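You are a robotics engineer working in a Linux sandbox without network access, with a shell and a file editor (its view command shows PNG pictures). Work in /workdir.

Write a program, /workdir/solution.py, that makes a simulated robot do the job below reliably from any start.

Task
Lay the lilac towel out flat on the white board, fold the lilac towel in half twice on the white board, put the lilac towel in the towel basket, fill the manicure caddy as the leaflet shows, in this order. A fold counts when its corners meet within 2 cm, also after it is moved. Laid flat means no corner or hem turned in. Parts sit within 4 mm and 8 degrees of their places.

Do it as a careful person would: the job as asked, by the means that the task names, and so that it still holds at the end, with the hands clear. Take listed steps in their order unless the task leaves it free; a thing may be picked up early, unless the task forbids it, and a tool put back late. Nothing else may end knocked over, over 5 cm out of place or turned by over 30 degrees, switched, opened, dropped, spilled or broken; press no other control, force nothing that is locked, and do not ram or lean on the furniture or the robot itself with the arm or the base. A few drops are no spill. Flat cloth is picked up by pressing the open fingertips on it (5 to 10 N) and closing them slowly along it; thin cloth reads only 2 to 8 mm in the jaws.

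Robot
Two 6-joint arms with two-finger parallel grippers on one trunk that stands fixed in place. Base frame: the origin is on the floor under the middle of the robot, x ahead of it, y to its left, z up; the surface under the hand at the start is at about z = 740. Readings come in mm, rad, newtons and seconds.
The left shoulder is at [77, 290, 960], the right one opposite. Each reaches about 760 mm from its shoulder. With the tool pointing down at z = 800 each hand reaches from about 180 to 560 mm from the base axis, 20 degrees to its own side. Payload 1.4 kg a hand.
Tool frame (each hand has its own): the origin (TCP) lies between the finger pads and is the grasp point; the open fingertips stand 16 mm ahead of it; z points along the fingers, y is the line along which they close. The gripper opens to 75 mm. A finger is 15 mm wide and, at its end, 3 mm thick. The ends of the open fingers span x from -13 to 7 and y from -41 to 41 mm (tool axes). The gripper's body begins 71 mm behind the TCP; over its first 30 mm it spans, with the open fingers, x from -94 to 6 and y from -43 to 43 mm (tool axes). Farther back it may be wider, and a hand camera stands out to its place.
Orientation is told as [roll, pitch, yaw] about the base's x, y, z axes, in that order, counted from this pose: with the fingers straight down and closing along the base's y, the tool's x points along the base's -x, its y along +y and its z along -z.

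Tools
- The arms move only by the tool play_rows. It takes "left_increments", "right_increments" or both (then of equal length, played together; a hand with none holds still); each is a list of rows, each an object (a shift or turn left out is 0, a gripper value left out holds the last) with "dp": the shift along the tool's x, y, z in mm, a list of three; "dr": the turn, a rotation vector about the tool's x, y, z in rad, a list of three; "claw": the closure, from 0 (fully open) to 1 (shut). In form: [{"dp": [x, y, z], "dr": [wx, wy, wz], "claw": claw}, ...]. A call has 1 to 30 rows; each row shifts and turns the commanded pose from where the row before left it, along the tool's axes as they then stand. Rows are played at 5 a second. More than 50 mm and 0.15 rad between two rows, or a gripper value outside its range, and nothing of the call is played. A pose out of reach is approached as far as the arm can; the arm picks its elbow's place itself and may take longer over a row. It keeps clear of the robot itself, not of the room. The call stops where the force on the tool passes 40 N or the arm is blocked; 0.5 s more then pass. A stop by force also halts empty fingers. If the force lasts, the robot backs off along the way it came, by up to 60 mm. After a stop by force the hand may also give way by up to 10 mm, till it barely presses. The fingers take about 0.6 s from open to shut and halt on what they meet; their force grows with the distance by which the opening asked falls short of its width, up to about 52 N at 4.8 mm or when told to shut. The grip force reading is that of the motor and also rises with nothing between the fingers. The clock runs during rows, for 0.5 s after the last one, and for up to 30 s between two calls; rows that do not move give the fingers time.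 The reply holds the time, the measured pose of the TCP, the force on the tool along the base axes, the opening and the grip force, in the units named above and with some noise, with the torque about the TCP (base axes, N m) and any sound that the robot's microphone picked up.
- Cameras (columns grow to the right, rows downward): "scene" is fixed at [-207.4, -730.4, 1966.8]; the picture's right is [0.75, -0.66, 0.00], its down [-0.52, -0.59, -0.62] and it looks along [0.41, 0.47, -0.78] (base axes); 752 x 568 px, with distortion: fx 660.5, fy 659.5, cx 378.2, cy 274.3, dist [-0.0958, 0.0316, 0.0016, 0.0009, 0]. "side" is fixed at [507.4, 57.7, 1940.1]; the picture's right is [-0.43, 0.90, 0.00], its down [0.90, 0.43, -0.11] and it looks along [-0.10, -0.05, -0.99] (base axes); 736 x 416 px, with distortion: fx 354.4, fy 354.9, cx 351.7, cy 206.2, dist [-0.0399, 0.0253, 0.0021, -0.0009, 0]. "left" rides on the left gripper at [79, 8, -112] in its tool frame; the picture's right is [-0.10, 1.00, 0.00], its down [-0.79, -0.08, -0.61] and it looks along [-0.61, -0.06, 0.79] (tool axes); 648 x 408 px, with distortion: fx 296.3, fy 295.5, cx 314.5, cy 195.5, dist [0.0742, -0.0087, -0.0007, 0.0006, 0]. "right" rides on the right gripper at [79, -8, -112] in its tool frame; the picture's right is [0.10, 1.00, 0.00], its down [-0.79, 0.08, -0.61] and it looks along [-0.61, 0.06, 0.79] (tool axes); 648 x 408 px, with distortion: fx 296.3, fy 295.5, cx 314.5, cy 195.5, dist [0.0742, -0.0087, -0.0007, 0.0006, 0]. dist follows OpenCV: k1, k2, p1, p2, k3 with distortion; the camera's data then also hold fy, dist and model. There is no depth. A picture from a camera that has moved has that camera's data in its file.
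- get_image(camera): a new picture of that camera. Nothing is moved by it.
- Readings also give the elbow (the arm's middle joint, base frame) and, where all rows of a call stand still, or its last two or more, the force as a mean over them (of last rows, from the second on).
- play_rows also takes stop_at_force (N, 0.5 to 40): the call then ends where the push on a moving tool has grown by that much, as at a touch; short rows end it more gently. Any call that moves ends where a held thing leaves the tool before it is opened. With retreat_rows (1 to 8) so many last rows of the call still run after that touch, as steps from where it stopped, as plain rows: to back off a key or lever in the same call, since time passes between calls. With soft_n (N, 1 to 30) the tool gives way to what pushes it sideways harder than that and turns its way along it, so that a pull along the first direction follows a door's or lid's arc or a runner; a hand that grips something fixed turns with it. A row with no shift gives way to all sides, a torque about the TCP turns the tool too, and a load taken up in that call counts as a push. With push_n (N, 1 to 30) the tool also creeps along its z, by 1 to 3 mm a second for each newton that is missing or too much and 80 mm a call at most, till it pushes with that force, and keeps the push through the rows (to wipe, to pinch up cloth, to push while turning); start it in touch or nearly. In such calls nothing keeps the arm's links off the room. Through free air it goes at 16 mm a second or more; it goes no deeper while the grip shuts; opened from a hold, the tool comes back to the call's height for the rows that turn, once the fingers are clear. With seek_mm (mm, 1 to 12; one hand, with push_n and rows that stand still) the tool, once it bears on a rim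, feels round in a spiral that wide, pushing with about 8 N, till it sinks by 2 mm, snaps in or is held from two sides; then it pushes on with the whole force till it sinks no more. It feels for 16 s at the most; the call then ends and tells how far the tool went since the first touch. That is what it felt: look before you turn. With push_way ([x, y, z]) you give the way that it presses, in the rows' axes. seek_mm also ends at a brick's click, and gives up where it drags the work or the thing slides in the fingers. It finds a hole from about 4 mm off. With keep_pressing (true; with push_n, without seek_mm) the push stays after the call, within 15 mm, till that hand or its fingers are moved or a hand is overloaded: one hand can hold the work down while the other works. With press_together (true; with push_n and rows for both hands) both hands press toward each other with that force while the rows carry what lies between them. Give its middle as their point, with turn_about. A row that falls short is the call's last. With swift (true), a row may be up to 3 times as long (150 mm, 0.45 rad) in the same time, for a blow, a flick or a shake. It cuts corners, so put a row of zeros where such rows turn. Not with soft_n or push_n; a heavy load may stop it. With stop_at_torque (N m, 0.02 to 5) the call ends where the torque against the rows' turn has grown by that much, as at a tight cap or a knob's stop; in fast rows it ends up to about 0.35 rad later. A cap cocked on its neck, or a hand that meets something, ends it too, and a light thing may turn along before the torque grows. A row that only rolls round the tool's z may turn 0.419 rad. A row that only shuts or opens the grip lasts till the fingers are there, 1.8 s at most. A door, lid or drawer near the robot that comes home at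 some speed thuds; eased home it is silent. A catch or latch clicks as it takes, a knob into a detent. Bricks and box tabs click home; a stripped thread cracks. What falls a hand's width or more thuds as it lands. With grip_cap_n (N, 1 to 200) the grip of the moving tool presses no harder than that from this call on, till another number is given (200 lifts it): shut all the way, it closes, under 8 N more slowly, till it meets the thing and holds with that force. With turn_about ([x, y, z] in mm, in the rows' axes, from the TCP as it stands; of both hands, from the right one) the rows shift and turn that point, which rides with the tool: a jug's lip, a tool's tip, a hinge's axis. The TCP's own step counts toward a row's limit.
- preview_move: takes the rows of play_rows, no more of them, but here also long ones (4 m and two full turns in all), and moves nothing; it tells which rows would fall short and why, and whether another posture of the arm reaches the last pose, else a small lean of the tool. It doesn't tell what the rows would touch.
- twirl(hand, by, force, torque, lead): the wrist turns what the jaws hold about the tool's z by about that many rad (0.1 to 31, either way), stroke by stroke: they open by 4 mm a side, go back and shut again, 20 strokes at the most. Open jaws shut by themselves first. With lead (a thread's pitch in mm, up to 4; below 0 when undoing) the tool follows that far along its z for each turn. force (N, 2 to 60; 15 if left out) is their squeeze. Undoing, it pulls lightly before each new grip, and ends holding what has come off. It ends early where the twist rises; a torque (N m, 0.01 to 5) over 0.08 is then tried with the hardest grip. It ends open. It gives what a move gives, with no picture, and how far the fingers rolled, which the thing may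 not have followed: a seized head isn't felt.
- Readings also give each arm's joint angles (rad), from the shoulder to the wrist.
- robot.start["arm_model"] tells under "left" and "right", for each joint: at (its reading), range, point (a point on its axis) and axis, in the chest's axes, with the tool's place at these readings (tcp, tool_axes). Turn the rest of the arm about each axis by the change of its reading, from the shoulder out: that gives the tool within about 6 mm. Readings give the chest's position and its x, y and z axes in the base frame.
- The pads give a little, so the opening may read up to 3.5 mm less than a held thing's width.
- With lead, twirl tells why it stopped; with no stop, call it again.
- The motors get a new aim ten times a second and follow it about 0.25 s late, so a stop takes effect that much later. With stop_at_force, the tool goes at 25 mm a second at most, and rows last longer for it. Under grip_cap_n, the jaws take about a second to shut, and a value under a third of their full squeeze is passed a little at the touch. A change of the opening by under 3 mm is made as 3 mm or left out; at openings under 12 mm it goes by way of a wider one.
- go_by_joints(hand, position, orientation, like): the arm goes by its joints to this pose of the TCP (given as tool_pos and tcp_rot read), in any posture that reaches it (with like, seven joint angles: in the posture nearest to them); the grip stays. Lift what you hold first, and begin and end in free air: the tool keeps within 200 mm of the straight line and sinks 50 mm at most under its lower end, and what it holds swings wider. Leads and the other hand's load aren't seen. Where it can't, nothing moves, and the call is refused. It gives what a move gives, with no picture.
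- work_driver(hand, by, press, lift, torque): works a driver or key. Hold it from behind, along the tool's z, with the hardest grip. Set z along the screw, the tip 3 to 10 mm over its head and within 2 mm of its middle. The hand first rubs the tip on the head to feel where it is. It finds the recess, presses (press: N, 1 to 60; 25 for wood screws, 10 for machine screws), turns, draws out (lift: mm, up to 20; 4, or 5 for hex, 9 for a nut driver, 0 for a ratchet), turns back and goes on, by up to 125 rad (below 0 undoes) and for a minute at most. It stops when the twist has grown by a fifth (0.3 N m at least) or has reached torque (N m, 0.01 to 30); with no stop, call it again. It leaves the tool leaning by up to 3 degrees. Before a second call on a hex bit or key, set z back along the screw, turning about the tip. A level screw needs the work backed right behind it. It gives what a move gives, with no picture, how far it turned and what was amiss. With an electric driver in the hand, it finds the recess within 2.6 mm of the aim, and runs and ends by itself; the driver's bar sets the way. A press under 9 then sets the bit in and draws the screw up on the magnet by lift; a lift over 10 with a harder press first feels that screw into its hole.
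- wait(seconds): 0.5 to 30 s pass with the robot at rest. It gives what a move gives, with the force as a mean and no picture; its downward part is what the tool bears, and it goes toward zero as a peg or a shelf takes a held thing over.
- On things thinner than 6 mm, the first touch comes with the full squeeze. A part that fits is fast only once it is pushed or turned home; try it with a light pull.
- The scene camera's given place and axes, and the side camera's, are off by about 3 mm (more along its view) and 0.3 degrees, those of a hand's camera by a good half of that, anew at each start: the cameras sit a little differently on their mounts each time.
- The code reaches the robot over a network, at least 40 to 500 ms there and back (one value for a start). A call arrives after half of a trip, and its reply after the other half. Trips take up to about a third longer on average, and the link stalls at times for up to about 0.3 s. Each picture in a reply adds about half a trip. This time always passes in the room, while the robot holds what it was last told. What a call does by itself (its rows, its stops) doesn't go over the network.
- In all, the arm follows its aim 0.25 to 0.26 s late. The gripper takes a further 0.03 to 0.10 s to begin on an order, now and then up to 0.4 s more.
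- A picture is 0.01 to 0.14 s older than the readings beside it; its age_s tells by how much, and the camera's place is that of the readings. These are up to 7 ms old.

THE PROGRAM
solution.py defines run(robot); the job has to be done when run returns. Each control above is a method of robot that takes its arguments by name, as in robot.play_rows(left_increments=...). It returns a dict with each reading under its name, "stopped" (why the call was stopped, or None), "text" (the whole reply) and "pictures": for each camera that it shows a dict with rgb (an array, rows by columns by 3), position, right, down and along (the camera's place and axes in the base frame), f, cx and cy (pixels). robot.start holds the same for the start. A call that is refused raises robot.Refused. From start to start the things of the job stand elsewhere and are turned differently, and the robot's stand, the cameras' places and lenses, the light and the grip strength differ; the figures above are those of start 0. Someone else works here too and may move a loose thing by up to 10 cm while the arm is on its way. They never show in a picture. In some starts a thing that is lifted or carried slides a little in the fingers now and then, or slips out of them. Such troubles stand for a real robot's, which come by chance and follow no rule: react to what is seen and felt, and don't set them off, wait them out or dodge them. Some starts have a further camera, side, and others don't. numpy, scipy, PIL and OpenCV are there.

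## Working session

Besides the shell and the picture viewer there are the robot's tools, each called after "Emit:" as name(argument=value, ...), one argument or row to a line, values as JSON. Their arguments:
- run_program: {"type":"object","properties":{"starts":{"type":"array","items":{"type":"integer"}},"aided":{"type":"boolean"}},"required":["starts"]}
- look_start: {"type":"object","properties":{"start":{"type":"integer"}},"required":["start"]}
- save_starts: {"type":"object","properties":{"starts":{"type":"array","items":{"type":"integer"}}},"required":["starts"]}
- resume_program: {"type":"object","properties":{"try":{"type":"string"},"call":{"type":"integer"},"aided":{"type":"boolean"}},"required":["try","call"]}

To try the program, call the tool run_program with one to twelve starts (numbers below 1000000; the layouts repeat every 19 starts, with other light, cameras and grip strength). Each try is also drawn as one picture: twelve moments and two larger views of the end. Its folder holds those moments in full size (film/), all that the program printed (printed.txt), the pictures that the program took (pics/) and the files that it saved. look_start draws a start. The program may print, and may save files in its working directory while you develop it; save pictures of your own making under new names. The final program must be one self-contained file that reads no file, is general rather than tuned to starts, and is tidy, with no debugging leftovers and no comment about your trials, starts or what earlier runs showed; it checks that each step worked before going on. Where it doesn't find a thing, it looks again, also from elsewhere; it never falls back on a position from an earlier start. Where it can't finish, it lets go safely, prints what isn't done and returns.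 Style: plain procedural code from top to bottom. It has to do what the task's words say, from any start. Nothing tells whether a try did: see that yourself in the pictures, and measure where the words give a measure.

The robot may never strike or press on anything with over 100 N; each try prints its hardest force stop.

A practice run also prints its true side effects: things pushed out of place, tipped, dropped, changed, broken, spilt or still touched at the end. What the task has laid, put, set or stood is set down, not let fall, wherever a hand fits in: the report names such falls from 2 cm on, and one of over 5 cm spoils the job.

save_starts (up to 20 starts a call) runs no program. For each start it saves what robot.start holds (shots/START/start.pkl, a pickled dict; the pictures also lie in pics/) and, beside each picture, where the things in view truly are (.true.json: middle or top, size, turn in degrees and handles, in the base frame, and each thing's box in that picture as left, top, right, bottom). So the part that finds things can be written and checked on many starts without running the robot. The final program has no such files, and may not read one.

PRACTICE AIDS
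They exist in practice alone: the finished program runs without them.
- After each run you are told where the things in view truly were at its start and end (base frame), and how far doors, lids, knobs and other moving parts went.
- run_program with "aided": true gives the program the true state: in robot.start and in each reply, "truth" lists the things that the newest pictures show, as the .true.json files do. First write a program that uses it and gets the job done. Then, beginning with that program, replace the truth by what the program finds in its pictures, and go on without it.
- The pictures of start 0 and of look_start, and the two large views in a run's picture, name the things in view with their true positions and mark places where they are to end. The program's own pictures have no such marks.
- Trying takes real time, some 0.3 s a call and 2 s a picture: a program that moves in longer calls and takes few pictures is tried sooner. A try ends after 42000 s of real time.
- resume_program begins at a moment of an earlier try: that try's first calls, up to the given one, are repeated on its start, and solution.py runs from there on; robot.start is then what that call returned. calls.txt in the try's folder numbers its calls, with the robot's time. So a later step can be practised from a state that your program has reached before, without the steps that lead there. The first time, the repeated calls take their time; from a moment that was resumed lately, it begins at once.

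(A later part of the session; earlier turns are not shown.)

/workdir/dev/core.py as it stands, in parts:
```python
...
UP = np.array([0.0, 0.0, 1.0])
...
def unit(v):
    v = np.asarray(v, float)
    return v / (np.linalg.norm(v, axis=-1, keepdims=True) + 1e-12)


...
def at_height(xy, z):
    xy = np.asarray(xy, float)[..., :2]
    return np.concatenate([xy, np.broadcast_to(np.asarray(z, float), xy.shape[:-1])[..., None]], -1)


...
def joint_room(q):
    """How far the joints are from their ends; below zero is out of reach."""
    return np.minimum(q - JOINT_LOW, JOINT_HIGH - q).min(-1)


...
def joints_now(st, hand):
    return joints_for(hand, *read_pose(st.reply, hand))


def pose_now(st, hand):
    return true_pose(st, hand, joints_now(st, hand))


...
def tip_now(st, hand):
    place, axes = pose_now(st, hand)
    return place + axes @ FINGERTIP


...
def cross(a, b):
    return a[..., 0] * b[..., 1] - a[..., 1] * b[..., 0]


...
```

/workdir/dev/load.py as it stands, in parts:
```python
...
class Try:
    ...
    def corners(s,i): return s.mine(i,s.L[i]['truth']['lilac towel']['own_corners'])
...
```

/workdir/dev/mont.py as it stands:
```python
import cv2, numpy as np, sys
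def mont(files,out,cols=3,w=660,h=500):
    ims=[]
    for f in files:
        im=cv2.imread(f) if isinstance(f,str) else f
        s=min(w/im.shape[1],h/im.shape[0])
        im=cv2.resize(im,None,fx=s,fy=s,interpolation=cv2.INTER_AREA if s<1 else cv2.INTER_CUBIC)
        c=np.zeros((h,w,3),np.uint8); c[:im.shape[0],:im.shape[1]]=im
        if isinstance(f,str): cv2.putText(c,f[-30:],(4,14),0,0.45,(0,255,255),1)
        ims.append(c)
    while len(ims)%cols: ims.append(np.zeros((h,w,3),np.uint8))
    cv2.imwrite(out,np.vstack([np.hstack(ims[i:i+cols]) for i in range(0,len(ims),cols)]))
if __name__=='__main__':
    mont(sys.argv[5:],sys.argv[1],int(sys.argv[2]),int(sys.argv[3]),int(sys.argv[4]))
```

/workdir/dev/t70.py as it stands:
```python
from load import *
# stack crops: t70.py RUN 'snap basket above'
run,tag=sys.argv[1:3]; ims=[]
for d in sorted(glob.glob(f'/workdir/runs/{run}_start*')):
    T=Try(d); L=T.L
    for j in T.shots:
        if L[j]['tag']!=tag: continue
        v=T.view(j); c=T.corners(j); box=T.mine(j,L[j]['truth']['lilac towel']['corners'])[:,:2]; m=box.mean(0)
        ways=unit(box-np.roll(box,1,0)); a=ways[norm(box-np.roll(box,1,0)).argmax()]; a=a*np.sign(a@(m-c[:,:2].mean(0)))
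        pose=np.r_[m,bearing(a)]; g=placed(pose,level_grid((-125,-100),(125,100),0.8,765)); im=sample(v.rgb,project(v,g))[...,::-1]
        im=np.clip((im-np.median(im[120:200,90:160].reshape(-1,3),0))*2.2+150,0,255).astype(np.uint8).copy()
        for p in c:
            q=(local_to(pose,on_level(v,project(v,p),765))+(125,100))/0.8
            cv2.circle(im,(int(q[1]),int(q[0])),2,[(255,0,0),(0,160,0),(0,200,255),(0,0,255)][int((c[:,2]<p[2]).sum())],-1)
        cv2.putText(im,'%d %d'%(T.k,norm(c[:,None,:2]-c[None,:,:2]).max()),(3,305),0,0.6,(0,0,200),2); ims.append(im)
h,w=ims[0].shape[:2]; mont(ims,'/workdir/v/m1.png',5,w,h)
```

View /workdir/v/m1.png

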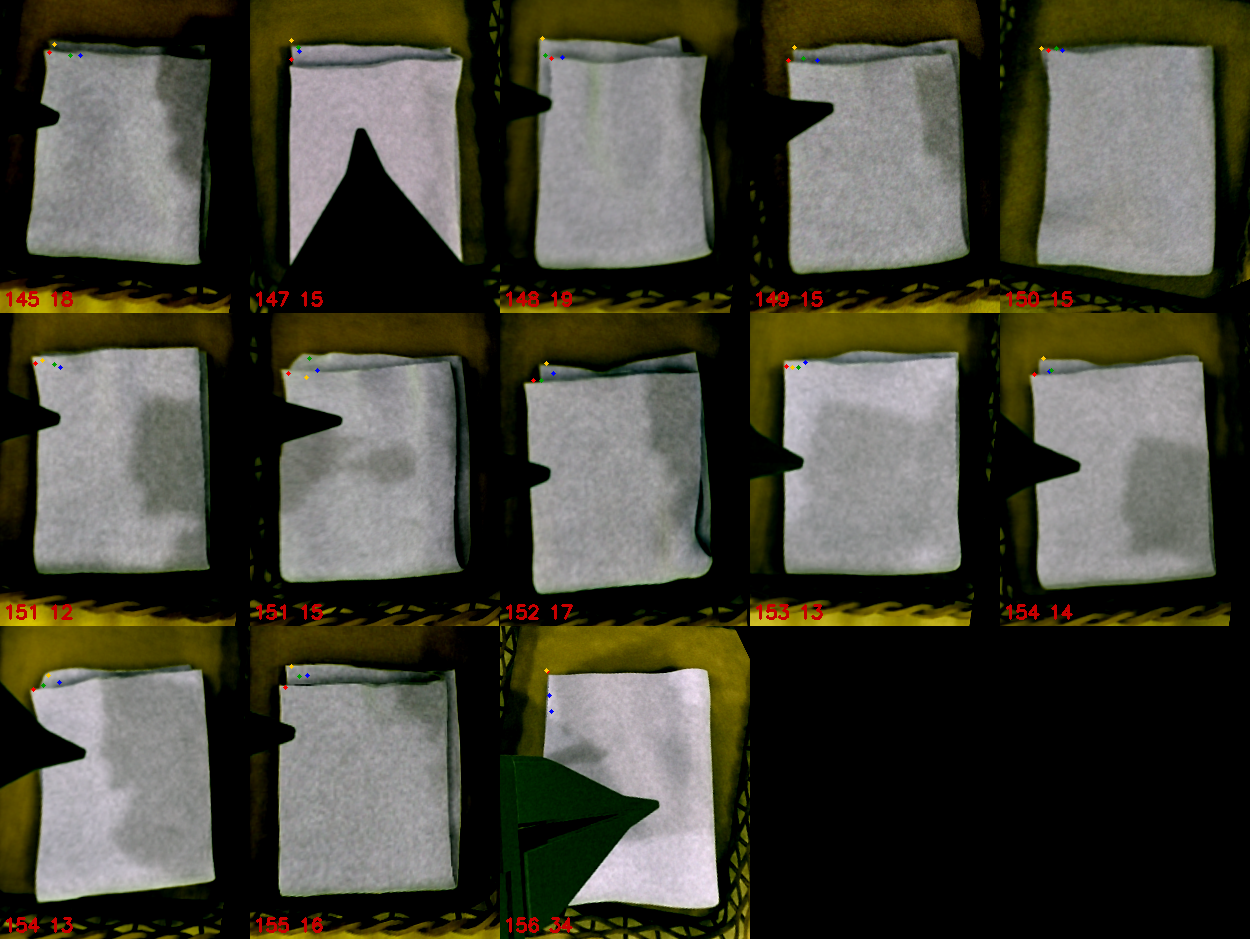

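```bash
cd /workdir; cat > dev/t71.py <<'E'
from load import *
run=sys.argv[1]
for k in sys.argv[2:]:
    T=Try(f'/workdir/runs/{run}_start{k}'); L=T.L; st=T.st
    e=[i for i,l in enumerate(L) if l['tag']=='put_away' and L[i-1]['tag']=='pinch'][0]
    c=T.corners(e-9); o=np.argsort(c[:,2]); print('==',k); R0=None
    for i in range(e-3,e+7):
        if L[i]['call']!='play_rows': continue
        st.belief=L[i]['belief'].copy(); st.seen_at=dict(L[i]['seen_at']); st.reply=L[i]['r']; tip=tip_now(st,'right'); R=pose_now(st,'right')[1]
        inw=unit(at_height(R[:,1],0)); F=np.array([inw,np.cross(inw,UP),UP]); q=joints_now(st,'right')
        print(i+1,L[i]['tag'][:5],tip.round().astype(int).tolist(),'lean %.2f side %.2f w%.0f'%(R[:,2]@inw,R[:,2]@F[1],st.reply['right_grip_width']),'room %.2f'%joint_room(q),'F',np.round(st.reply['right_force']).astype(int).tolist(),*[np.round(F@(p-tip)).astype(int).tolist() for p in T.corners(i)[o]])
E
cd dev; python3 t71.py 025 156 150 152 | sed 's/, /,/g'
```

```text
== 156
108 pinch [469,-79,749] lean 0.27 side 0.13 w50 room 0.88 F [-1,1,14] [-7,51,-1] [-11,51,5] [-17,43,12] [-4,44,17]
109 pinch [469,-75,752] lean 0.52 side 0.12 w8 room 0.97 F [1,-6,17] [-14,51,-4] [-18,48,5] [-18,44,20] [-13,46,22]
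110 pinch [468,-74,779] lean 0.30 side 0.14 w7 room 0.83 F [0,-1,-1] [-23,44,-10] [-13,47,5] [-12,43,18] [-5,44,21]
111 put_a [464,28,978] lean 0.38 side 0.33 w7 room 0.41 F [0,-1,-2] [-16,47,2] [-12,44,11] [-16,35,23] [-10,39,26]
112 put_a [239,-305,996] lean -0.11 side 0.12 w7 room 0.06 F [1,0,1] [1,83,-190] [-9,49,2] [-2,47,17] [4,43,19]
113 put_a [373,-277,767] lean 0.29 side 0.14 w7 room 0.49 F [1,0,4] [0,40,-19] [-6,46,-5] [-12,45,19] [-8,39,24]
114 put_a [374,-277,762] lean 0.28 side 0.15 w7 room 0.49 F [0,-1,10] [3,39,-15] [-5,46,-3] [-13,44,20] [-6,40,25]
115 put_a [381,-277,753] lean 0.34 side 0.15 w50 room 0.45 F [-4,0,8] [28,40,-6] [17,45,-4] [-3,50,0] [1,46,10]
116 put_a [398,-276,826] lean 0.29 side 0.15 w51 room 0.24 F [1,1,-1] [47,40,-78] [34,45,-78] [13,49,-75] [15,47,-68]
117 in_ba [372,-233,1177] lean -0.38 side -0.46 w0 room 0.08 F [2,0,1] [19,13,-429] [7,7,-429] [-11,-4,-426] [-8,-5,-419]
== 150
109 pinch [463,-92,745] lean 0.26 side 0.13 w50 room 0.93 F [-1,1,14] [-2,44,3] [-4,46,9] [-11,48,17] [1,41,21]
110 pinch [466,-81,749] lean 0.50 side 0.13 w8 room 1.03 F [0,-5,17] [-19,38,4] [-17,45,14] [-17,48,24] [-11,42,29]
111 pinch [464,-80,774] lean 0.29 side 0.14 w7 room 0.88 F [1,0,-2] [-22,35,-3] [-16,42,8] [-11,45,23] [-6,40,26]
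112 put_a [472,22,977] lean 0.37 side 0.28 w7 room 0.35 F [-2,-2,-2] [-29,27,-1] [-19,39,11] [-16,41,26] [-10,35,30]
113 put_a [260,-291,996] lean -0.10 side 0.16 w7 room 0.05 F [0,0,-1] [-26,28,2] [-12,41,10] [-1,49,19] [6,37,25]
114 put_a [398,-269,765] lean 0.28 side 0.14 w7 room 0.44 F [0,-1,2] [-23,30,-13] [-17,40,4] [-11,47,16] [-6,36,27]
115 put_a [400,-270,756] lean 0.28 side 0.15 w7 room 0.46 F [-1,0,8] [-23,27,-8] [-22,36,5] [-10,48,17] [-5,36,28]
116 put_a [410,-268,748] lean 0.31 side 0.15 w50 room 0.39 F [-4,0,7] [0,34,0] [0,40,5] [5,51,14] [4,40,19]
117 put_a [427,-267,820] lean 0.29 side 0.15 w51 room 0.16 F [0,0,-1] [16,34,-72] [15,38,-67] [17,49,-59] [18,42,-54]
118 in_ba [402,-345,1152] lean -0.53 side -0.18 w0 room 0.12 F [1,1,-1] [-20,111,-404] [-21,115,-399] [-20,126,-391] [-19,120,-386]
== 152
110 pinch [461,-191,749] lean 0.27 side 0.14 w51 room 0.92 F [1,1,15] [-10,48,-1] [-6,51,6] [2,45,19] [-11,39,20]
111 pinch [463,-186,749] lean 0.49 side 0.15 w11 room 0.93 F [0,-5,15] [-27,33,-1] [-25,39,8] [-11,40,29] [-19,34,24]
112 pinch [461,-184,777] lean 0.29 side 0.15 w8 room 0.86 F [3,-1,0] [-27,34,-6] [-21,41,-1] [-6,38,28] [-10,35,30]
113 put_a [466,-78,980] lean 0.31 side 0.18 w8 room 0.15 F [-3,-2,-2] [-29,33,0] [-24,40,2] [-6,41,29] [-10,39,31]
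114 put_a [531,-450,991] lean 0.32 side 0.16 w8 room 0.22 F [-4,3,-2] [-34,25,-12] [-18,42,2] [-10,45,24] [-15,40,21]
115 put_a [398,-470,763] lean 0.29 side 0.16 w8 room 0.77 F [0,0,2] [-29,22,-7] [-20,38,-2] [-10,42,24] [-15,37,21]
116 put_a [395,-469,758] lean 0.27 side 0.16 w8 room 0.77 F [1,1,6] [-27,23,-6] [-18,39,0] [-8,42,24] [-12,36,21]
117 put_a [384,-468,751] lean 0.30 side 0.15 w50 room 0.69 F [4,1,6] [1,33,-3] [4,41,4] [3,43,18] [-9,30,16]
118 put_a [368,-465,825] lean 0.29 side 0.14 w51 room 0.74 F [0,0,0] [15,36,-77] [21,44,-72] [20,46,-60] [6,36,-63]
119 in_ba [412,-347,1156] lean 0.57 side -0.14 w0 room 0.09 F [1,0,-2] [-11,158,-408] [-5,165,-403] [-6,167,-391] [-20,158,-394]
```

```bash
cd /workdir/dev; python3 t70.py 025 'snap board outside'; cp ../v/m1.png ../v/m2.png; python3 t70.py 025 'snap basket outside'
```

```text
(no output)
```

View /workdir/v/m1.png

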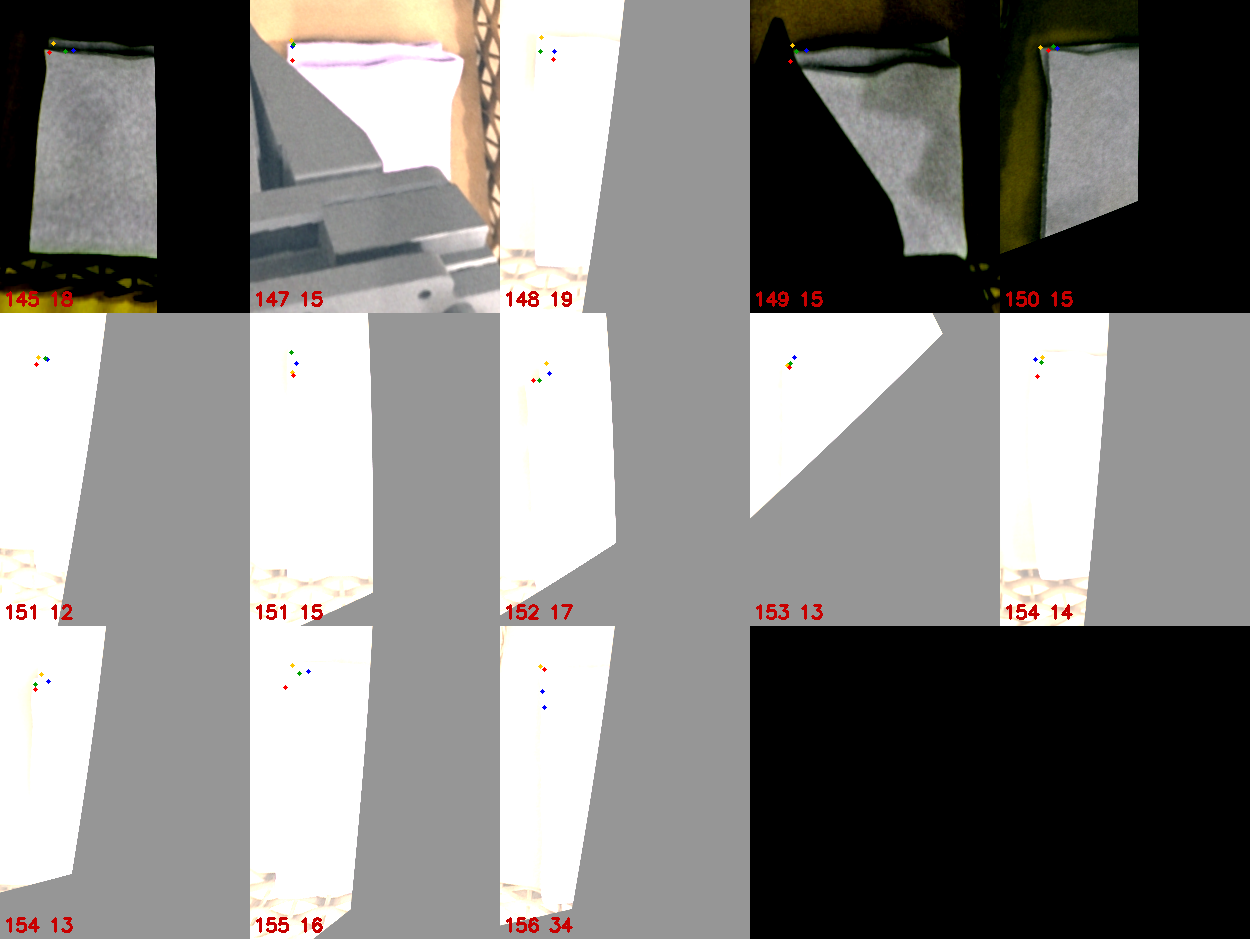

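```bash
cd /workdir; wc -l src/*; ls dev; cat src/64_fold.py
```

```text
    34 src/10_head.py
   110 src/20_kin.py
   303 src/30_cam.py
   323 src/40_move.py
   168 src/50_outline.py
   138 src/60_pinch.py
   277 src/62_flatten.py
   212 src/64_fold.py
   224 src/70_caddy.py
   302 src/80_fill.py
    46 src/90_run.py
  2137 total
__pycache__
build.py
cam.py
core.py
drag.py
e1.py
e10.py
e11.py
e12.py
e13.py
e2.py
e3.py
e4.py
e5.py
e6.py
e7.py
e8.py
e9.py
exp.py
fake.py
kin.py
load.py
mk.sh
mont.py
queue.txt
res.sh
rig.py
show.sh
states.py
summ.py
t1.py
t10.py
t11.py
t12.py
t13.py
t14.py
t15.py
t16.py
t17.py
t18.py
t19.py
t2.py
t20.py
t21.py
t22.py
t23.py
t24.py
t25.py
t26.py
t27.py
t28.py
t29.py
t3.py
t30.py
t31.py
t32.py
t33.py
t34.py
t35.py
t36.py
t37.py
t38.py
t39.py
t4.py
t40.py
t41.py
t42.py
t43.py
t44.py
t45.py
t46.py
t47.py
t48.py
t49.py
t5.py
t50.py
t51.py
t52.py
t53.py
t54.py
t55.py
t56.py
t57.py
t58.py
t59.py
t6.py
t60.py
t61.py
t62.py
t63.py
t64.py
t65.py
t66.py
t67.py
t68.py
t69.py
t7.py
t70.py
t71.py
t8.py
t9.py
trial.py
# ---------------------------------------------------------------- folding the towel and putting it away

# Flat, halved and quartered: the sides along the board's x and y, and the height of the outline.
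SHAPES = (((TOWEL_SHORT + 3, TOWEL_LONG + 3), CLOTH_Z), ((140.0, TOWEL_LONG), 753.0), ((143.0, 186.0), 762.0))

# In the second fold the inner ply runs ahead of the outer one; the first fold leaves it short by as much.
PLY_LEAD = {"left": -10.0, "right": 4.0}

# The fingertips' way, in the basket's axes, from where the folded towel hangs over its far end to where it lies.
LAYING_IN = ((88, 0, 250), (90, 0, 167), (46, -8, 126), (-16, -19, 64), (-45, -24, 40), (-45, -24, 18))


def arc(begin, end, axes, shares):
    """Spots on the arch over which a hem is carried from begin to just above end."""
    rise = 0.4 * norm((end - begin)[:2]) * np.interp(shares, (0, 0.25, 0.5, 0.8, 1), (0, 0.68, 1, 0.55, 0.1))
    return [(begin + share * (end - begin) + up * UP, axes) for share, up in zip(shares, rise)]


def fold_over(st, targets, offsets, pulls, height, sides=None):
    """Carry the pinched hems over to where they meet the target corners, as the cameras find those.

    offsets lead from each target to the fingertips' last place; pulls first draw the whole towel along.
    Where the target's sides are given, the free hand looks for it.
    """
    grips = dict(st.grips)
    begins = {hand: grip.tip + at_height(pulls[hand], 0) for hand, grip in grips.items()}
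    targets = {hand: targets[hand] + pulls[hand] for hand in grips}

    def arcs(*shares):
        return {hand: arc(begins[hand], at_height(targets[hand] + offsets[hand], BOARD_Z + height), grip.axes, shares)
                for hand, grip in grips.items()}

    if not carry(st, {hand: [(begins[hand] + at_height(15 * grip.inward, 50), grip.axes)] + arcs(0.3, 0.5)[hand]
                      for hand, grip in grips.items()}, 14):
        return False
    for within, shares in ((45, (0.8, 0.95)), (20, (1.0,))):
        for hand in grips:
            view = look_at_board(st, hand)
            if sides is None:
                found = corner_near(towel_map(st, view, CLOTH_Z + 3), targets[hand], within)
                if found is not None and unit(view.place - at_height(found, CLOTH_Z))[2] > 0.6:
                    targets[hand] = found
            elif shares[0] < 1:
                targets[hand] = corner_from_above(st, OTHER[hand], targets[hand], sides)
                park(st, [OTHER[hand]])
        if not carry(st, arcs(*shares), 12):
            return False
    settle(st, {hand: leaning(st, hand, *way[0], round_the_board(st)) for hand, way in arcs(1.0).items()}, 2.0, 2)
    return carry(st, {hand: [(at_height(targets[hand] + offsets[hand], BOARD_Z + height), grip.axes)] for hand, grip in grips.items()}, 8)


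def fold_forward(st, corners):
    """Both hands lay the near hem on the far one, where they reach it well."""
    board, grips, hems = pose_of(st, "board"), {}, {}
    if local_to(board, (corners[0, "left"] + corners[1, "left"]) / 2)[1] > 197:
        return False
    for hand in HANDS:
        near, far = corners[0, hand], corners[1, hand]
        hems[hand] = unit(corners[0, OTHER[hand]] - near)
        grips[hand] = plan_pinch(st, hand, near + HEM_INSET * hems[hand], square_to(hems[hand], far - near), HEM_DEPTH, near)
    if None in grips.values():
        return False
    if not pinch(st, grips):
        lay_back(st)
        return True
    far_hem = max(500.0 - board[0], -24.0) + 8
    pull = min(far_hem - np.mean([local_to(board, corners[1, hand])[0] for hand in HANDS]), 0) * heading(board[2])
    offsets = {}
    for hand, grip in grips.items():
        hem = unit(corners[1, OTHER[hand]] - corners[1, hand])
        offsets[hand] = ((grip.tip[:2] - grip.corner) @ hems[hand] - PLY_LEAD[hand]) * hem - (HEM_DEPTH - 2) * square_to(hem, grip.inward)
    if fold_over(st, {hand: corners[1, hand] for hand in HANDS}, offsets, {hand: pull for hand in HANDS}, 17):
        brush_out(st, grips["left"].inward)
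    else:
        lay_back(st)
    return True


def fold_across(st, corners):
    """The left hand lays the left end on the right one."""
    hem = unit(corners[1, "right"] - corners[1, "left"])
    back = square_to(hem, corners[0, "left"] - corners[1, "left"])
    park(st, ["right"])
    corner = corner_from_above(st, "left", corners[1, "left"], np.array([hem, back]))
    grip = plan_pinch(st, "left", corner + 55 * back, hem, 55.0, None, 6.0, 9.0)
    if grip is None:
        return False
    if not pinch(st, {"left": grip}, 9.0, 25.0):
        lay_back(st)
        return True
    offset = (0.5 * (grip.tip[:2] - corner) @ back + 26) * back - 55 * hem
    left, right = local_to(pose_of(st, "board"), np.array([grip.edge, corners[1, "right"]]))[:, 1]
    out_of_reach = norm(corners[1, "right"] + offset - arm_base("left")[:2]) - 530
    pull = -np.clip(max(out_of_reach, -170 - right), 0, BOARD_SIZE[1] / 2 + 35 - left) * hem
    if fold_over(st, {"left": corners[1, "right"]}, {"left": offset}, {"left": pull}, 30, np.array([-hem, back])):
        let_go(st, ["left"], 45.0, -hem, ((0, 20), (45, 40), (60, 80)))
    else:
        lay_back(st)
    return True


def basket_in(st, view):
    """The basket's pose, or None: its wicker walls are rough and dark from foot to rim."""
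    board, walls = pose_of(st, "board"), 1.0
    light = np.log(view.soft.sum(-1))
    for z in (BOARD_Z + 6, BASKET_RIM - 20, BASKET_RIM - 6):
        grid = level_grid(board[:2] - (330, 720), board[:2] + (300, -60), 2.0, z)
        pixels = project(view, grid)
        level = sample(light, pixels)
        rough = cv2.GaussianBlur(np.abs(level - cv2.medianBlur(level, 5)), (0, 0), 1.5)
        dark = np.log(0.5 * st.white.sum()) - cv2.GaussianBlur(level, (0, 0), 1.0)
        walls = np.minimum(walls, in_sight(view, pixels) * np.clip(np.minimum(rough / 0.012, 1 + dark / 0.2), 0, 1))
    fit, pose = best_rectangle(walls, grid, BASKET_SIZE, ((-15, -3, 1), (6, 22, -0.5), (-42, -26, -0.5)), np.radians(np.arange(-90, 90, 3)))
    st.flaws = fit
    return pose if fit > 0.33 else None


def basket_points(pose):
    return placed(pose, level_grid((-160, -140), (161, 141), 40, BASKET_RIM).reshape(-1, 3))


def find_basket(st):
    """Look for the basket to the right of the board."""
    park(st, ["left"])
    views, st.basket = [], None
    for ahead, aside in ((-40, -390), (-40, -390), (60, -480), (-120, -480)):
        views.append(look_over(st, "right", basket_points([*placed(pose_of(st, "board"), [ahead, aside, 0])[:2], 0.0]), views))
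        st.basket = basket_in(st, views[-1])
        if st.basket is not None:
            return
    raise GiveUp("the towel basket is not to be seen")


def plan_laying_in(st, grip):
    """Of the two ways round that the towel fits the basket, the handier one: the basket's pose for it, and the tool's axes."""
    options, pitch = [], np.arange(-8, 9) * 0.05
    for pose in (st.basket, st.basket + [0, 0, np.pi]):
        axes = turned(grip, grip.inward, heading(pose[2])) @ turn(1, pitch)
        cost, found = least_costly(st, "right", placed(pose, [-85, -24, BOARD_Z + 10]), axes, np.abs(pitch), [], grip.width, 0.12)
        if found is not None:
            options.append((cost - 0.1 * np.cos(pose[2]), pose, found[1]))
    if not options:
        raise GiveUp("the towel basket is out of reach")
    return min(options, key=lambda item: item[0])[1:]


def put_away(st, corners):
    """The right hand takes the folded towel by its open end, so that its corners stay together, and lays it in the basket."""
    find_basket(st)
    end = corners[0, "right"] - corners[1, "right"]
    inward = square_to(end, corners[1, "left"] - corners[1, "right"])
    grip = plan_pinch(st, "right", corners[1, "right"] + 45 * unit(end), inward, 42.0, None, 15.0, 9.0, rock=2.0)
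    if grip is None:
        return False
    basket, axes = plan_laying_in(st, grip)
    spots = [(placed(basket, [x, y, BOARD_Z + up]), axes) for x, y, up in LAYING_IN]
    if (pinch(st, {"right": grip}, 15.0, 35.0)
            and carry(st, {"right": [(grip.tip + at_height(ahead * inward, up), grip.axes) for ahead, up in ((46, 108), (108, 234))]}, 16)
            and carry(st, {"right": spots[:1]}, 22) and carry(st, {"right": spots[1:]}, 13)):
        unpinch(st, "right", heading(basket[2]), axes)
    else:
        lay_back(st)
    return True


def in_basket(st):
    """Whether the towel lies within the basket, still in its folded shape."""
    views = []
    while len(views) < 3:
        views.append(look_over(st, "right", basket_points(st.basket), views))
        if as_rectangle(st, views[-1], *SHAPES[2], st.basket + [0, 0, np.pi / 2], BASKET_SIZE[::-1] - 8):
            return True
    return False


def shape_of(st, towel, reached):
    """The towel's stage and corners, or None. Where a fold's outline does not fit, look again from elsewhere."""
    views = [towel.view]
    for hand in ("left", None):
        for stage in range(reached, -1, -1):
            corners = as_rectangle(st, views[-1], *SHAPES[stage], pose_of(st, "board"))
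            if corners is not None:
                return stage, corners
        if hand and reached > 0:
            edge = outline(towel)[0][::8]
            points = at_height(np.r_[edge + 45 * unit(edge - edge.mean(0)), (edge + edge.mean(0)) / 2], CLOTH_Z)
            hand = "left" if edge[:, 1].mean() > 40 else "right"
            park(st, [OTHER[hand]])
            views.append(look_over(st, hand, points, views, 400.0))
    return None


def tend_towel(st):
    """Look at the towel and take the step that its shape calls for, till it lies folded in the basket."""
    steps, reached = (fold_forward, fold_across, put_away), 0
    for _ in range(30):
        towel = see_towel(st)
        note_white(st, [towel.view])
        stage, corners = shape_of(st, towel, reached) or (None, None)
        try:
            if corners is not None and steps[stage](st, corners):
                if stage == 2 and in_basket(st):
                    return
                reached, st.rounds, st.widest, st.hints = min(stage + 1, 2), 0, 0.0, []
            else:
                reached = 0
                open_up(st, towel)
        except OutOfReach:
            set_down(st)
    raise GiveUp("the towel does not get flat and folded")
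```

```bash
cd /workdir; cat src/10_head.py src/50_outline.py src/60_pinch.py
```

```text
"""Flatten, fold and put away the lilac towel, then fill the manicure caddy.

Lengths are in mm, angles in rad, places in the base frame. The hand cameras do the seeing. The white
board and the caddy have known shapes, so every picture of them also corrects the arms' readings.
"""
from types import SimpleNamespace

import cv2
import numpy as np
from scipy import ndimage
from scipy.spatial.transform import Rotation

HANDS = ("left", "right")
SIDE = {"left": 1.0, "right": -1.0}
OTHER = {"left": "right", "right": "left"}
UP = np.array([0.0, 0.0, 1.0])

TABLE_Z = 740.0
BOARD_Z = 745.0
BOARD_SIZE = np.array([360.0, 440.0])
BASKET_SIZE = np.array([280.0, 240.0])
BASKET_RIM = 784.0
SHELF_TOP = 876.0
SHELF_SIZE = np.array([304.0, 900.0])


class GiveUp(Exception):
    """A step cannot be finished."""


class OutOfReach(GiveUp):
    """The arm has no pose for what is asked."""


# ---------------------------------------------------------------- seeing the towel

TOWEL_LONG, TOWEL_SHORT = 366.0, 274.0
CLOTH_Z = 748.0
CELL = 2.0


def towel_map(st, view, z=CLOTH_Z):
    """The towel as this view shows it on a level about the board: its mask, what is in sight, and its shading."""
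    middle = pose_of(st, "board")[:2]
    grid = level_grid(middle - (320, 600), middle + (320, 380), CELL, z)
    pixels = project(view, grid)
    colours = sample(view.soft, pixels)
    seen = in_sight(view, pixels) & (unit(view.place - grid)[..., 2] > 0.35)
    score = cv2.GaussianBlur(lilac(colours), (0, 0), 0.7)
    cool = seen & (warmth(colours) < 0.45)
    near = cool & (np.abs(grid[..., 0] - middle[0]) < 220) & (grid[..., 1] < middle[1] + 230)
    mask = np.zeros(seen.shape, bool)
    if (score[near] > 0.2).sum() > 200:
        cloth = np.median(score[near & (score > 0.16)])
        labels, count = ndimage.label(ndimage.binary_opening(cool & (score > cloth - 0.17)))
        sizes = ndimage.sum(near, labels, np.arange(1, count + 1))
        mask = ndimage.binary_fill_holes(np.isin(labels, 1 + np.flatnonzero(sizes > 0.2 * sizes.max(initial=0))))
    return SimpleNamespace(grid=grid[..., :2], mask=mask, seen=seen, shade=np.log(colours.sum(-1) + 1), view=view,
                           area=mask.sum() * CELL ** 2)


def read_map(towel, layer, points):
    return sample(layer, ((np.asarray(points)[..., :2] - towel.grid[0, 0]) / CELL)[..., ::-1])


def outline(towel):
    """Points 2 mm apart round the towel, counterclockwise, and which of them are true edge, not the end of sight."""
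    fine = cv2.resize(cv2.GaussianBlur(towel.mask.astype(np.float32), (0, 0), 0.6), None, fx=2, fy=2) > 0.4
    contours = cv2.findContours(fine.astype(np.uint8), cv2.RETR_EXTERNAL, cv2.CHAIN_APPROX_NONE)[0]
    if not contours:
        return np.zeros((0, 2)), np.zeros(0, bool)
    points = towel.grid[0, 0] + (max(contours, key=len)[:, 0, ::-1] - 0.5) * CELL / 2
    points = ndimage.gaussian_filter1d(points, 1.5, axis=0, mode="wrap")
    if cv2.contourArea(points.astype(np.float32), True) < 0:
        points = points[::-1]
    run = np.r_[0, np.cumsum(norm(np.diff(points, axis=0)))]
    points = np.stack([np.interp(np.arange(0, run[-1], 2.0), run, column) for column in points.T], -1)
    return points, read_map(towel, ndimage.binary_erosion(towel.seen, iterations=2), points) > 0.9


def fit_line(points):
    middle = points.mean(0)
    way = np.linalg.svd(points - middle, full_matrices=False)[2][0]
    return middle, way * np.sign(way @ (points[-1] - points[0]))


def cross(a, b):
    return a[..., 0] * b[..., 1] - a[..., 1] * b[..., 0]


def towel_corners(towel):
    """The outline's corners: place, the ways and straight lengths of the two sides, and how like a hem's corner each is."""
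    points, real = outline(towel)
    if len(points) < 80:
        return []
    ahead, behind = np.roll(points, -13, 0) - points, np.roll(points, 13, 0) - points
    angle = (bearing(behind) - bearing(ahead)) % (2 * np.pi)
    corners = []
    for index in np.flatnonzero((angle == ndimage.minimum_filter1d(angle, 19, mode="wrap")) & (angle < 2.35) & real):
        lines, lengths = [], []
        for sense in (1, -1):
            chosen = (index + sense * np.arange(4, min(200, len(points) // 2))) % len(points)
            side, count = points[chosen], 12
            while count < len(side) and real[chosen[count]]:
                middle, way = fit_line(side[:count + 1])
                if np.abs(cross(side[:count + 1] - middle, way)).max() > 2.2 + 0.022 * count:
                    break
                count += 3
            lines.append((fit_line(side[:min(count, 28)]), fit_line(side[:count])[1]))
            lengths.append(2.0 * count + 6 if real[chosen[:9]].all() else 0.0)
        ((a, a_way), a_far), ((b, b_way), b_far) = lines
        place = a + a_way * cross(b - a, b_way) / (cross(a_way, b_way) + 1e-9)
        blunt = norm(points - place).min()
        if blunt > 14:
            place = points[index]
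        opening = (bearing(b_way) - bearing(a_way)) % (2 * np.pi)
        inside = place + np.arange(7, 46, 2.0)[:, None, None] * a_way + np.arange(7, 46, 2.0)[None, :, None] * b_way
        rough = np.percentile(norm(np.stack(np.gradient(read_map(towel, towel.shade, inside), 2.0), -1)), 95)
        flaws = ((opening - np.pi / 2) / 0.2) ** 2 + (max(blunt - 3, 0) / 4) ** 2 + (max(rough - 0.004, 0) / 0.008) ** 2
        flaws += sum((max(75 - length, 0) / 35) ** 2 for length in lengths)
        corners.append(SimpleNamespace(place=place, sides=np.array([a_far, b_far]), lengths=np.array(lengths), opening=opening,
                                       inward=unit(a_way + b_way), like=1 / (1 + flaws)))
    return corners


def corner_near(towel, place, within):
    """The place of the outline's corner that is nearest to this one, or None."""
    places = [corner.place for corner in towel_corners(towel) if corner.opening > 1.0 and norm(corner.place - place) < within]
    return min(places, key=lambda found: norm(found - place), default=None)


def corner_from_above(st, hand, place, sides):
    """Where two sides of the halved towel meet near this place, by a look down on it. sides: their ways from the corner.

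    From beyond a side, the lower ply makes the outline; from within, the upper one.
    """
    view = look_over(st, hand, at_height(place + (rectangle((110, 110)) + 25) @ sides, BOARD_Z), distance=300.0)
    for along, across in (sides, sides[::-1]):
        edge, real = outline(towel_map(st, view, CLOTH_Z + 11 * ((view.place[:2] - place) @ across > 0)))
        local = (edge[real] - place) @ np.linalg.inv([along, across])
        beside = local[(np.abs(local[:, 0] - 55) < 25) & (np.abs(local[:, 1]) < 35), 1]
        if len(beside) > 12:
            place = place + np.median(beside) * across
    return place


def see_towel(st, tries=3):
    """A map of the whole towel, from further places if the first picture does not show all of it."""
    views, best, points, misses = [], (0.0, None), board_points(st), 0
    for hand in ("right", "left", "right", "left") if tries else ():
        park(st, [OTHER[hand]])
        loosen(st, "board", 1.0)
        view = look_over(st, hand, points, views)
        views.append(view)
        misses = (misses + 1) * (not st.board_seen)
        if misses == 2:
            locate_board(st, views)
            return see_towel(st, tries - 1)
        if misses and best[1] is None:
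            continue
        towel = towel_map(st, view)
        if towel.area < 12000:
            points = board_points(st) - [0, 300 * (hand == "left"), 0]
            continue
        edge, real = outline(towel)
        best = max(best, (real.mean(), towel), key=lambda item: item[0])
        if best[0] > 0.98:
            break
        points = at_height(edge.mean(0) + (edge[::8] - edge.mean(0)) * 1.3, CLOTH_Z)
    if best[1] is None:
        raise GiveUp("the towel is not to be seen")
    return best[1]


def as_rectangle(st, view, size, z, board, room=BOARD_SIZE + 16):
    """The towel's corners by (far, hand), if it lies squarely within this room as a smooth rectangle of this size."""
    towel, st.flaws = towel_map(st, view, z), {}
    edge = outline(towel)[0]
    if len(edge) < 80:
        return None
    local = local_to(board, edge)
    tips = [(local @ way).argmax() for way in rectangle((2, 2))]
    sides = [edge[np.arange(a, b + len(edge) * (b < a)) % len(edge)] for a, b in zip(tips, np.roll(tips, -1))]
    if min(map(len, sides)) < 40:
        return None
    places = []
    for before, after in zip(sides[-1:] + sides[:-1], sides):
        (a, a_way), (b, b_way) = fit_line(before[-40:-6]), fit_line(after[6:40])
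        places.append(a + a_way * cross(b - a, b_way) / (cross(a_way, b_way) + 1e-9))
    places = np.array(places)
    spans = local_to(board, places) - local_to(board, np.roll(places, -1, 0))
    flaws = {"area": abs(towel.area / np.prod(size) - 1) * size[0] / 13,
             "size": np.abs(norm(spans) - np.tile(size, 2)).max() / 21,
             "skew": abs(norm(places[0] - places[2]) - norm(places[1] - places[3])) / 42,
             "blunt": norm(places - edge[tips]).max() / 16,
             "bent": max(np.abs(cross(side - a, unit(b - a))).max() for side, a, b in zip(sides, places, np.roll(places, -1, 0))) / 18,
             "turned": np.abs(spans[1::2, 0]).max() / size[1] / 0.2,
             "off": (2 * np.abs(local) / room).max()}
    st.flaws = flaws
    return dict(zip(((1, "left"), (0, "left"), (0, "right"), (1, "right")), places)) if max(flaws.values()) < 1 else None


# ---------------------------------------------------------------- holding the towel

HEM_INSET, HEM_DEPTH, CORNER_DEPTH = 20.0, 39.0, 45.0


def square_to(way, toward):
    """The unit vector at right angles to way that points more to the side of toward."""
    across = unit([-way[1], way[0]])
    return across if across @ toward >= 0 else -across


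def plan_pinch(st, hand, edge, inward, depth, corner=None, thick=2.6, margin=7.0, facing=(0, 0), rock=1.0):
    """How to pinch the towel at its edge, or None: the outer finger beyond the edge, the inner one depth within it.

    The hand leans so that both fingers bear; while they shut, the lean grows up to rock times, to keep the outer one down.
    """
    width = depth + margin
    side, pitch = [grid.ravel() for grid in np.meshgrid([-1, 1], np.arange(-4, 18) * 0.05)]
    yaw = bearing(inward) + side * np.pi / 2
    cost, pose = least_costly(st, hand, at_height(edge + inward * (depth - margin) / 2, BOARD_Z), tool_axes(yaw, pitch),
                              np.abs(pitch - 0.15) + 0.3 * (heading(yaw) @ facing < 0), in_the_way(st, hand), width, 0.07)
    if pose is None:
        return None
    return SimpleNamespace(edge=edge, inward=inward, depth=depth, margin=margin, width=width, thick=thick, corner=corner, cost=cost,
                           rock=rock, axes=rot_of(np.cross(at_height(inward, 0), UP) * thick / width) @ pose[1])


def pinch_pose(grip, up, shut=0.0):
    """The pose at the pinch's beginning (shut 0) or end (1); the inner finger stays while the outer one sweeps in."""
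    along, rock = (grip.depth - grip.margin) / 2 + shut * (grip.width / 2 - 3), 1 / max(1 - shut, 1 / grip.rock)
    axes = rot_of(np.cross(at_height(grip.inward, 0), UP) * (rock - 1) * grip.thick / grip.width) @ grip.axes
    return tip_pose(at_height(grip.edge + along * grip.inward, BOARD_Z + grip.thick * (1 - rock * (1 - shut) / 2) + up), axes)


def aim_pinch(st, hand, grip):
    """Correct a pinch by a picture from above it; False if the towel is not there any more."""
    towel = towel_map(st, look_at_board(st, hand), BOARD_Z + max(grip.thick, 3.0))
    if grip.corner is not None and read_map(towel, ndimage.binary_erosion(towel.seen, iterations=12), grip.corner) > 0.9:
        corner = corner_near(towel, grip.corner, 25)
        if corner is None:
            return False
        grip.edge, grip.corner = grip.edge + corner - grip.corner, corner
    along = np.arange(-22.0, 50.0)
    strip = grip.edge + along[:, None, None] * grip.inward + np.arange(-7, 8, 2)[:, None] * square_to(grip.inward, grip.inward)
    if read_map(towel, towel.seen, strip[:50]).min() < 0.9:
        return True
    cloth = read_map(towel, towel.mask, strip).max(1) > 0.5
    if not cloth.any():
        return False
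    if not cloth[0]:
        grip.edge = grip.edge + along[cloth.argmax()] * grip.inward
    return True


def holds(st, hand):
    return 0.8 < st.reply[hand + "_grip_width"] < 26


def side_by_side(st, spots, things):
    """Poses for these (fingertips, axes) by hand; two hands lean outward as far as keeps them clear of each other."""
    if len(spots) == 1:
        return {hand: leaning(st, hand, *spot, things) for hand, spot in spots.items()}
    hinge = unit(np.cross(UP, spots["left"][0] - spots["right"][0]))
    for lean in np.arange(0, 0.7, 0.15):
        poses = {hand: leaning(st, hand, tip, rot_of(SIDE[hand] * lean * hinge) @ axes, things) for hand, (tip, axes) in spots.items()}
        if arms_apart(st, poses) > 15:
            break
    return poses


def carry(st, ways, speed):
    """Take the hands through their lists of (fingertips, axes); False if the towel has left one of them."""
    poses = [side_by_side(st, dict(zip(ways, spots)), round_the_board(st)) for spots in zip(*ways.values())]
    arrived = go(st, {hand: [pose[hand] for pose in poses] for hand in ways}, speed)
    st.grips = {hand: grip for hand, grip in st.grips.items() if holds(st, hand)}
    return arrived and all(hand in st.grips for hand in ways)


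def pinch(st, grips, force=7.0, high=14.0):
    """Pinch the towel and raise it a little; False unless each of these hands has got it."""
    things = in_the_way(st, next(iter(grips)))
    park(st, [hand for hand in HANDS if hand not in grips and hand not in st.grips])
    above = side_by_side(st, {hand: (at_height(grip.edge + grip.inward * grip.depth / 2, BOARD_Z + high + 60), grip.axes)
                              for hand, grip in grips.items()}, things)
    if not swing_to(st, above, things, {hand: grip.width for hand, grip in grips.items()}):
        return False
    for hand, grip in grips.items():
        if not aim_pinch(st, hand, grip) and norm(grip.edge - st.missed) > 15:
            st.missed = grip.edge
            return False
    if not go(st, {hand: [pinch_pose(grip, high)] for hand, grip in grips.items()}, 18):
        return False
    settle(st, {hand: pinch_pose(grip, high) for hand, grip in grips.items()}, 2.5, 1)
    pushes = {hand: [pressing(hand, joints_to_read(st, hand, *pinch_pose(grip, 1, shut)), at_height(1.5 * shut ** 0.3 * grip.inward, -force))
                     for shut in np.linspace(0, 1, 9)] for hand, grip in grips.items()}
    if not (go(st, {hand: [pinch_pose(grip, 3)] for hand, grip in grips.items()}, 8)
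            and shift_aims(st, {hand: push[0] for hand, push in pushes.items()})):
        return False
    play(st, {hand: push[1:] for hand, push in pushes.items()}, {hand: np.linspace(grip.width, 0, 9)[1:] for hand, grip in grips.items()})
    for hand, grip in grips.items():
        grip.tip = tip_now(st, hand)
    st.grips.update(grips)
    return carry(st, {hand: [(grip.tip + 30 * UP, grip.axes)] for hand, grip in grips.items()}, 12)


def unpinch(st, hand, inward, axes, force=8.0):
    """Undo a pinch where the hand is: the inner finger holds the towel down while the outer one strokes its end flat."""
    grip = SimpleNamespace(**{**vars(st.grips.pop(hand)), "inward": inward, "axes": axes, "rock": 1.0})
    grip.edge = tip_now(st, hand)[:2] - (grip.depth - 3) * inward
    pushes = [pressing(hand, joints_to_read(st, hand, *pinch_pose(grip, 1, shut)), -force * UP) for shut in np.linspace(1, 0, 9)]
    shift_aims(st, {hand: pushes[0]})
    play(st, {hand: pushes[1:]}, {hand: np.linspace(st.reply[hand + "_grip_width"], grip.width, 9)[1:]})
    go(st, {hand: [tip_pose(tip_now(st, hand) + at_height(-out * inward, up), axes) for out, up in ((0, 15), (12, 28), (18, 75))]}, 14)


def let_go(st, hands, width=40.0, way=(0, 0), steps=((0, 30), (0, 80))):
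    """Open the fingers and leave in steps of (along this way, up)."""
    set_jaws(st, {hand: width for hand in hands}, 3)
    st.grips = {hand: grip for hand, grip in st.grips.items() if hand not in hands}
    go(st, {hand: [leaning(st, hand, tip_now(st, hand) + at_height(along * np.asarray(way), up), pose_now(st, hand)[1], round_the_board(st), width)
                   for along, up in steps] for hand in hands}, 14)


def brush_out(st, way):
    """Let go of a hem and brush over it, so that it unrolls."""
    let_go(st, HANDS, 40.0, way, ((18, 3), (38, 7), (42, 70)))


def lay_back(st):
    """Lay the towel back to where it was pinched and let go of it."""
    if st.grips:
        carry(st, {hand: [((tip_now(st, hand) + grip.tip) / 2 + 30 * UP, grip.axes), (grip.tip + 10 * UP, grip.axes)]
                   for hand, grip in st.grips.items()}, 16)
    low = [hand for hand in HANDS if hand in st.grips or tip_now(st, hand)[2] < 800]
    if low:
        let_go(st, low)
```

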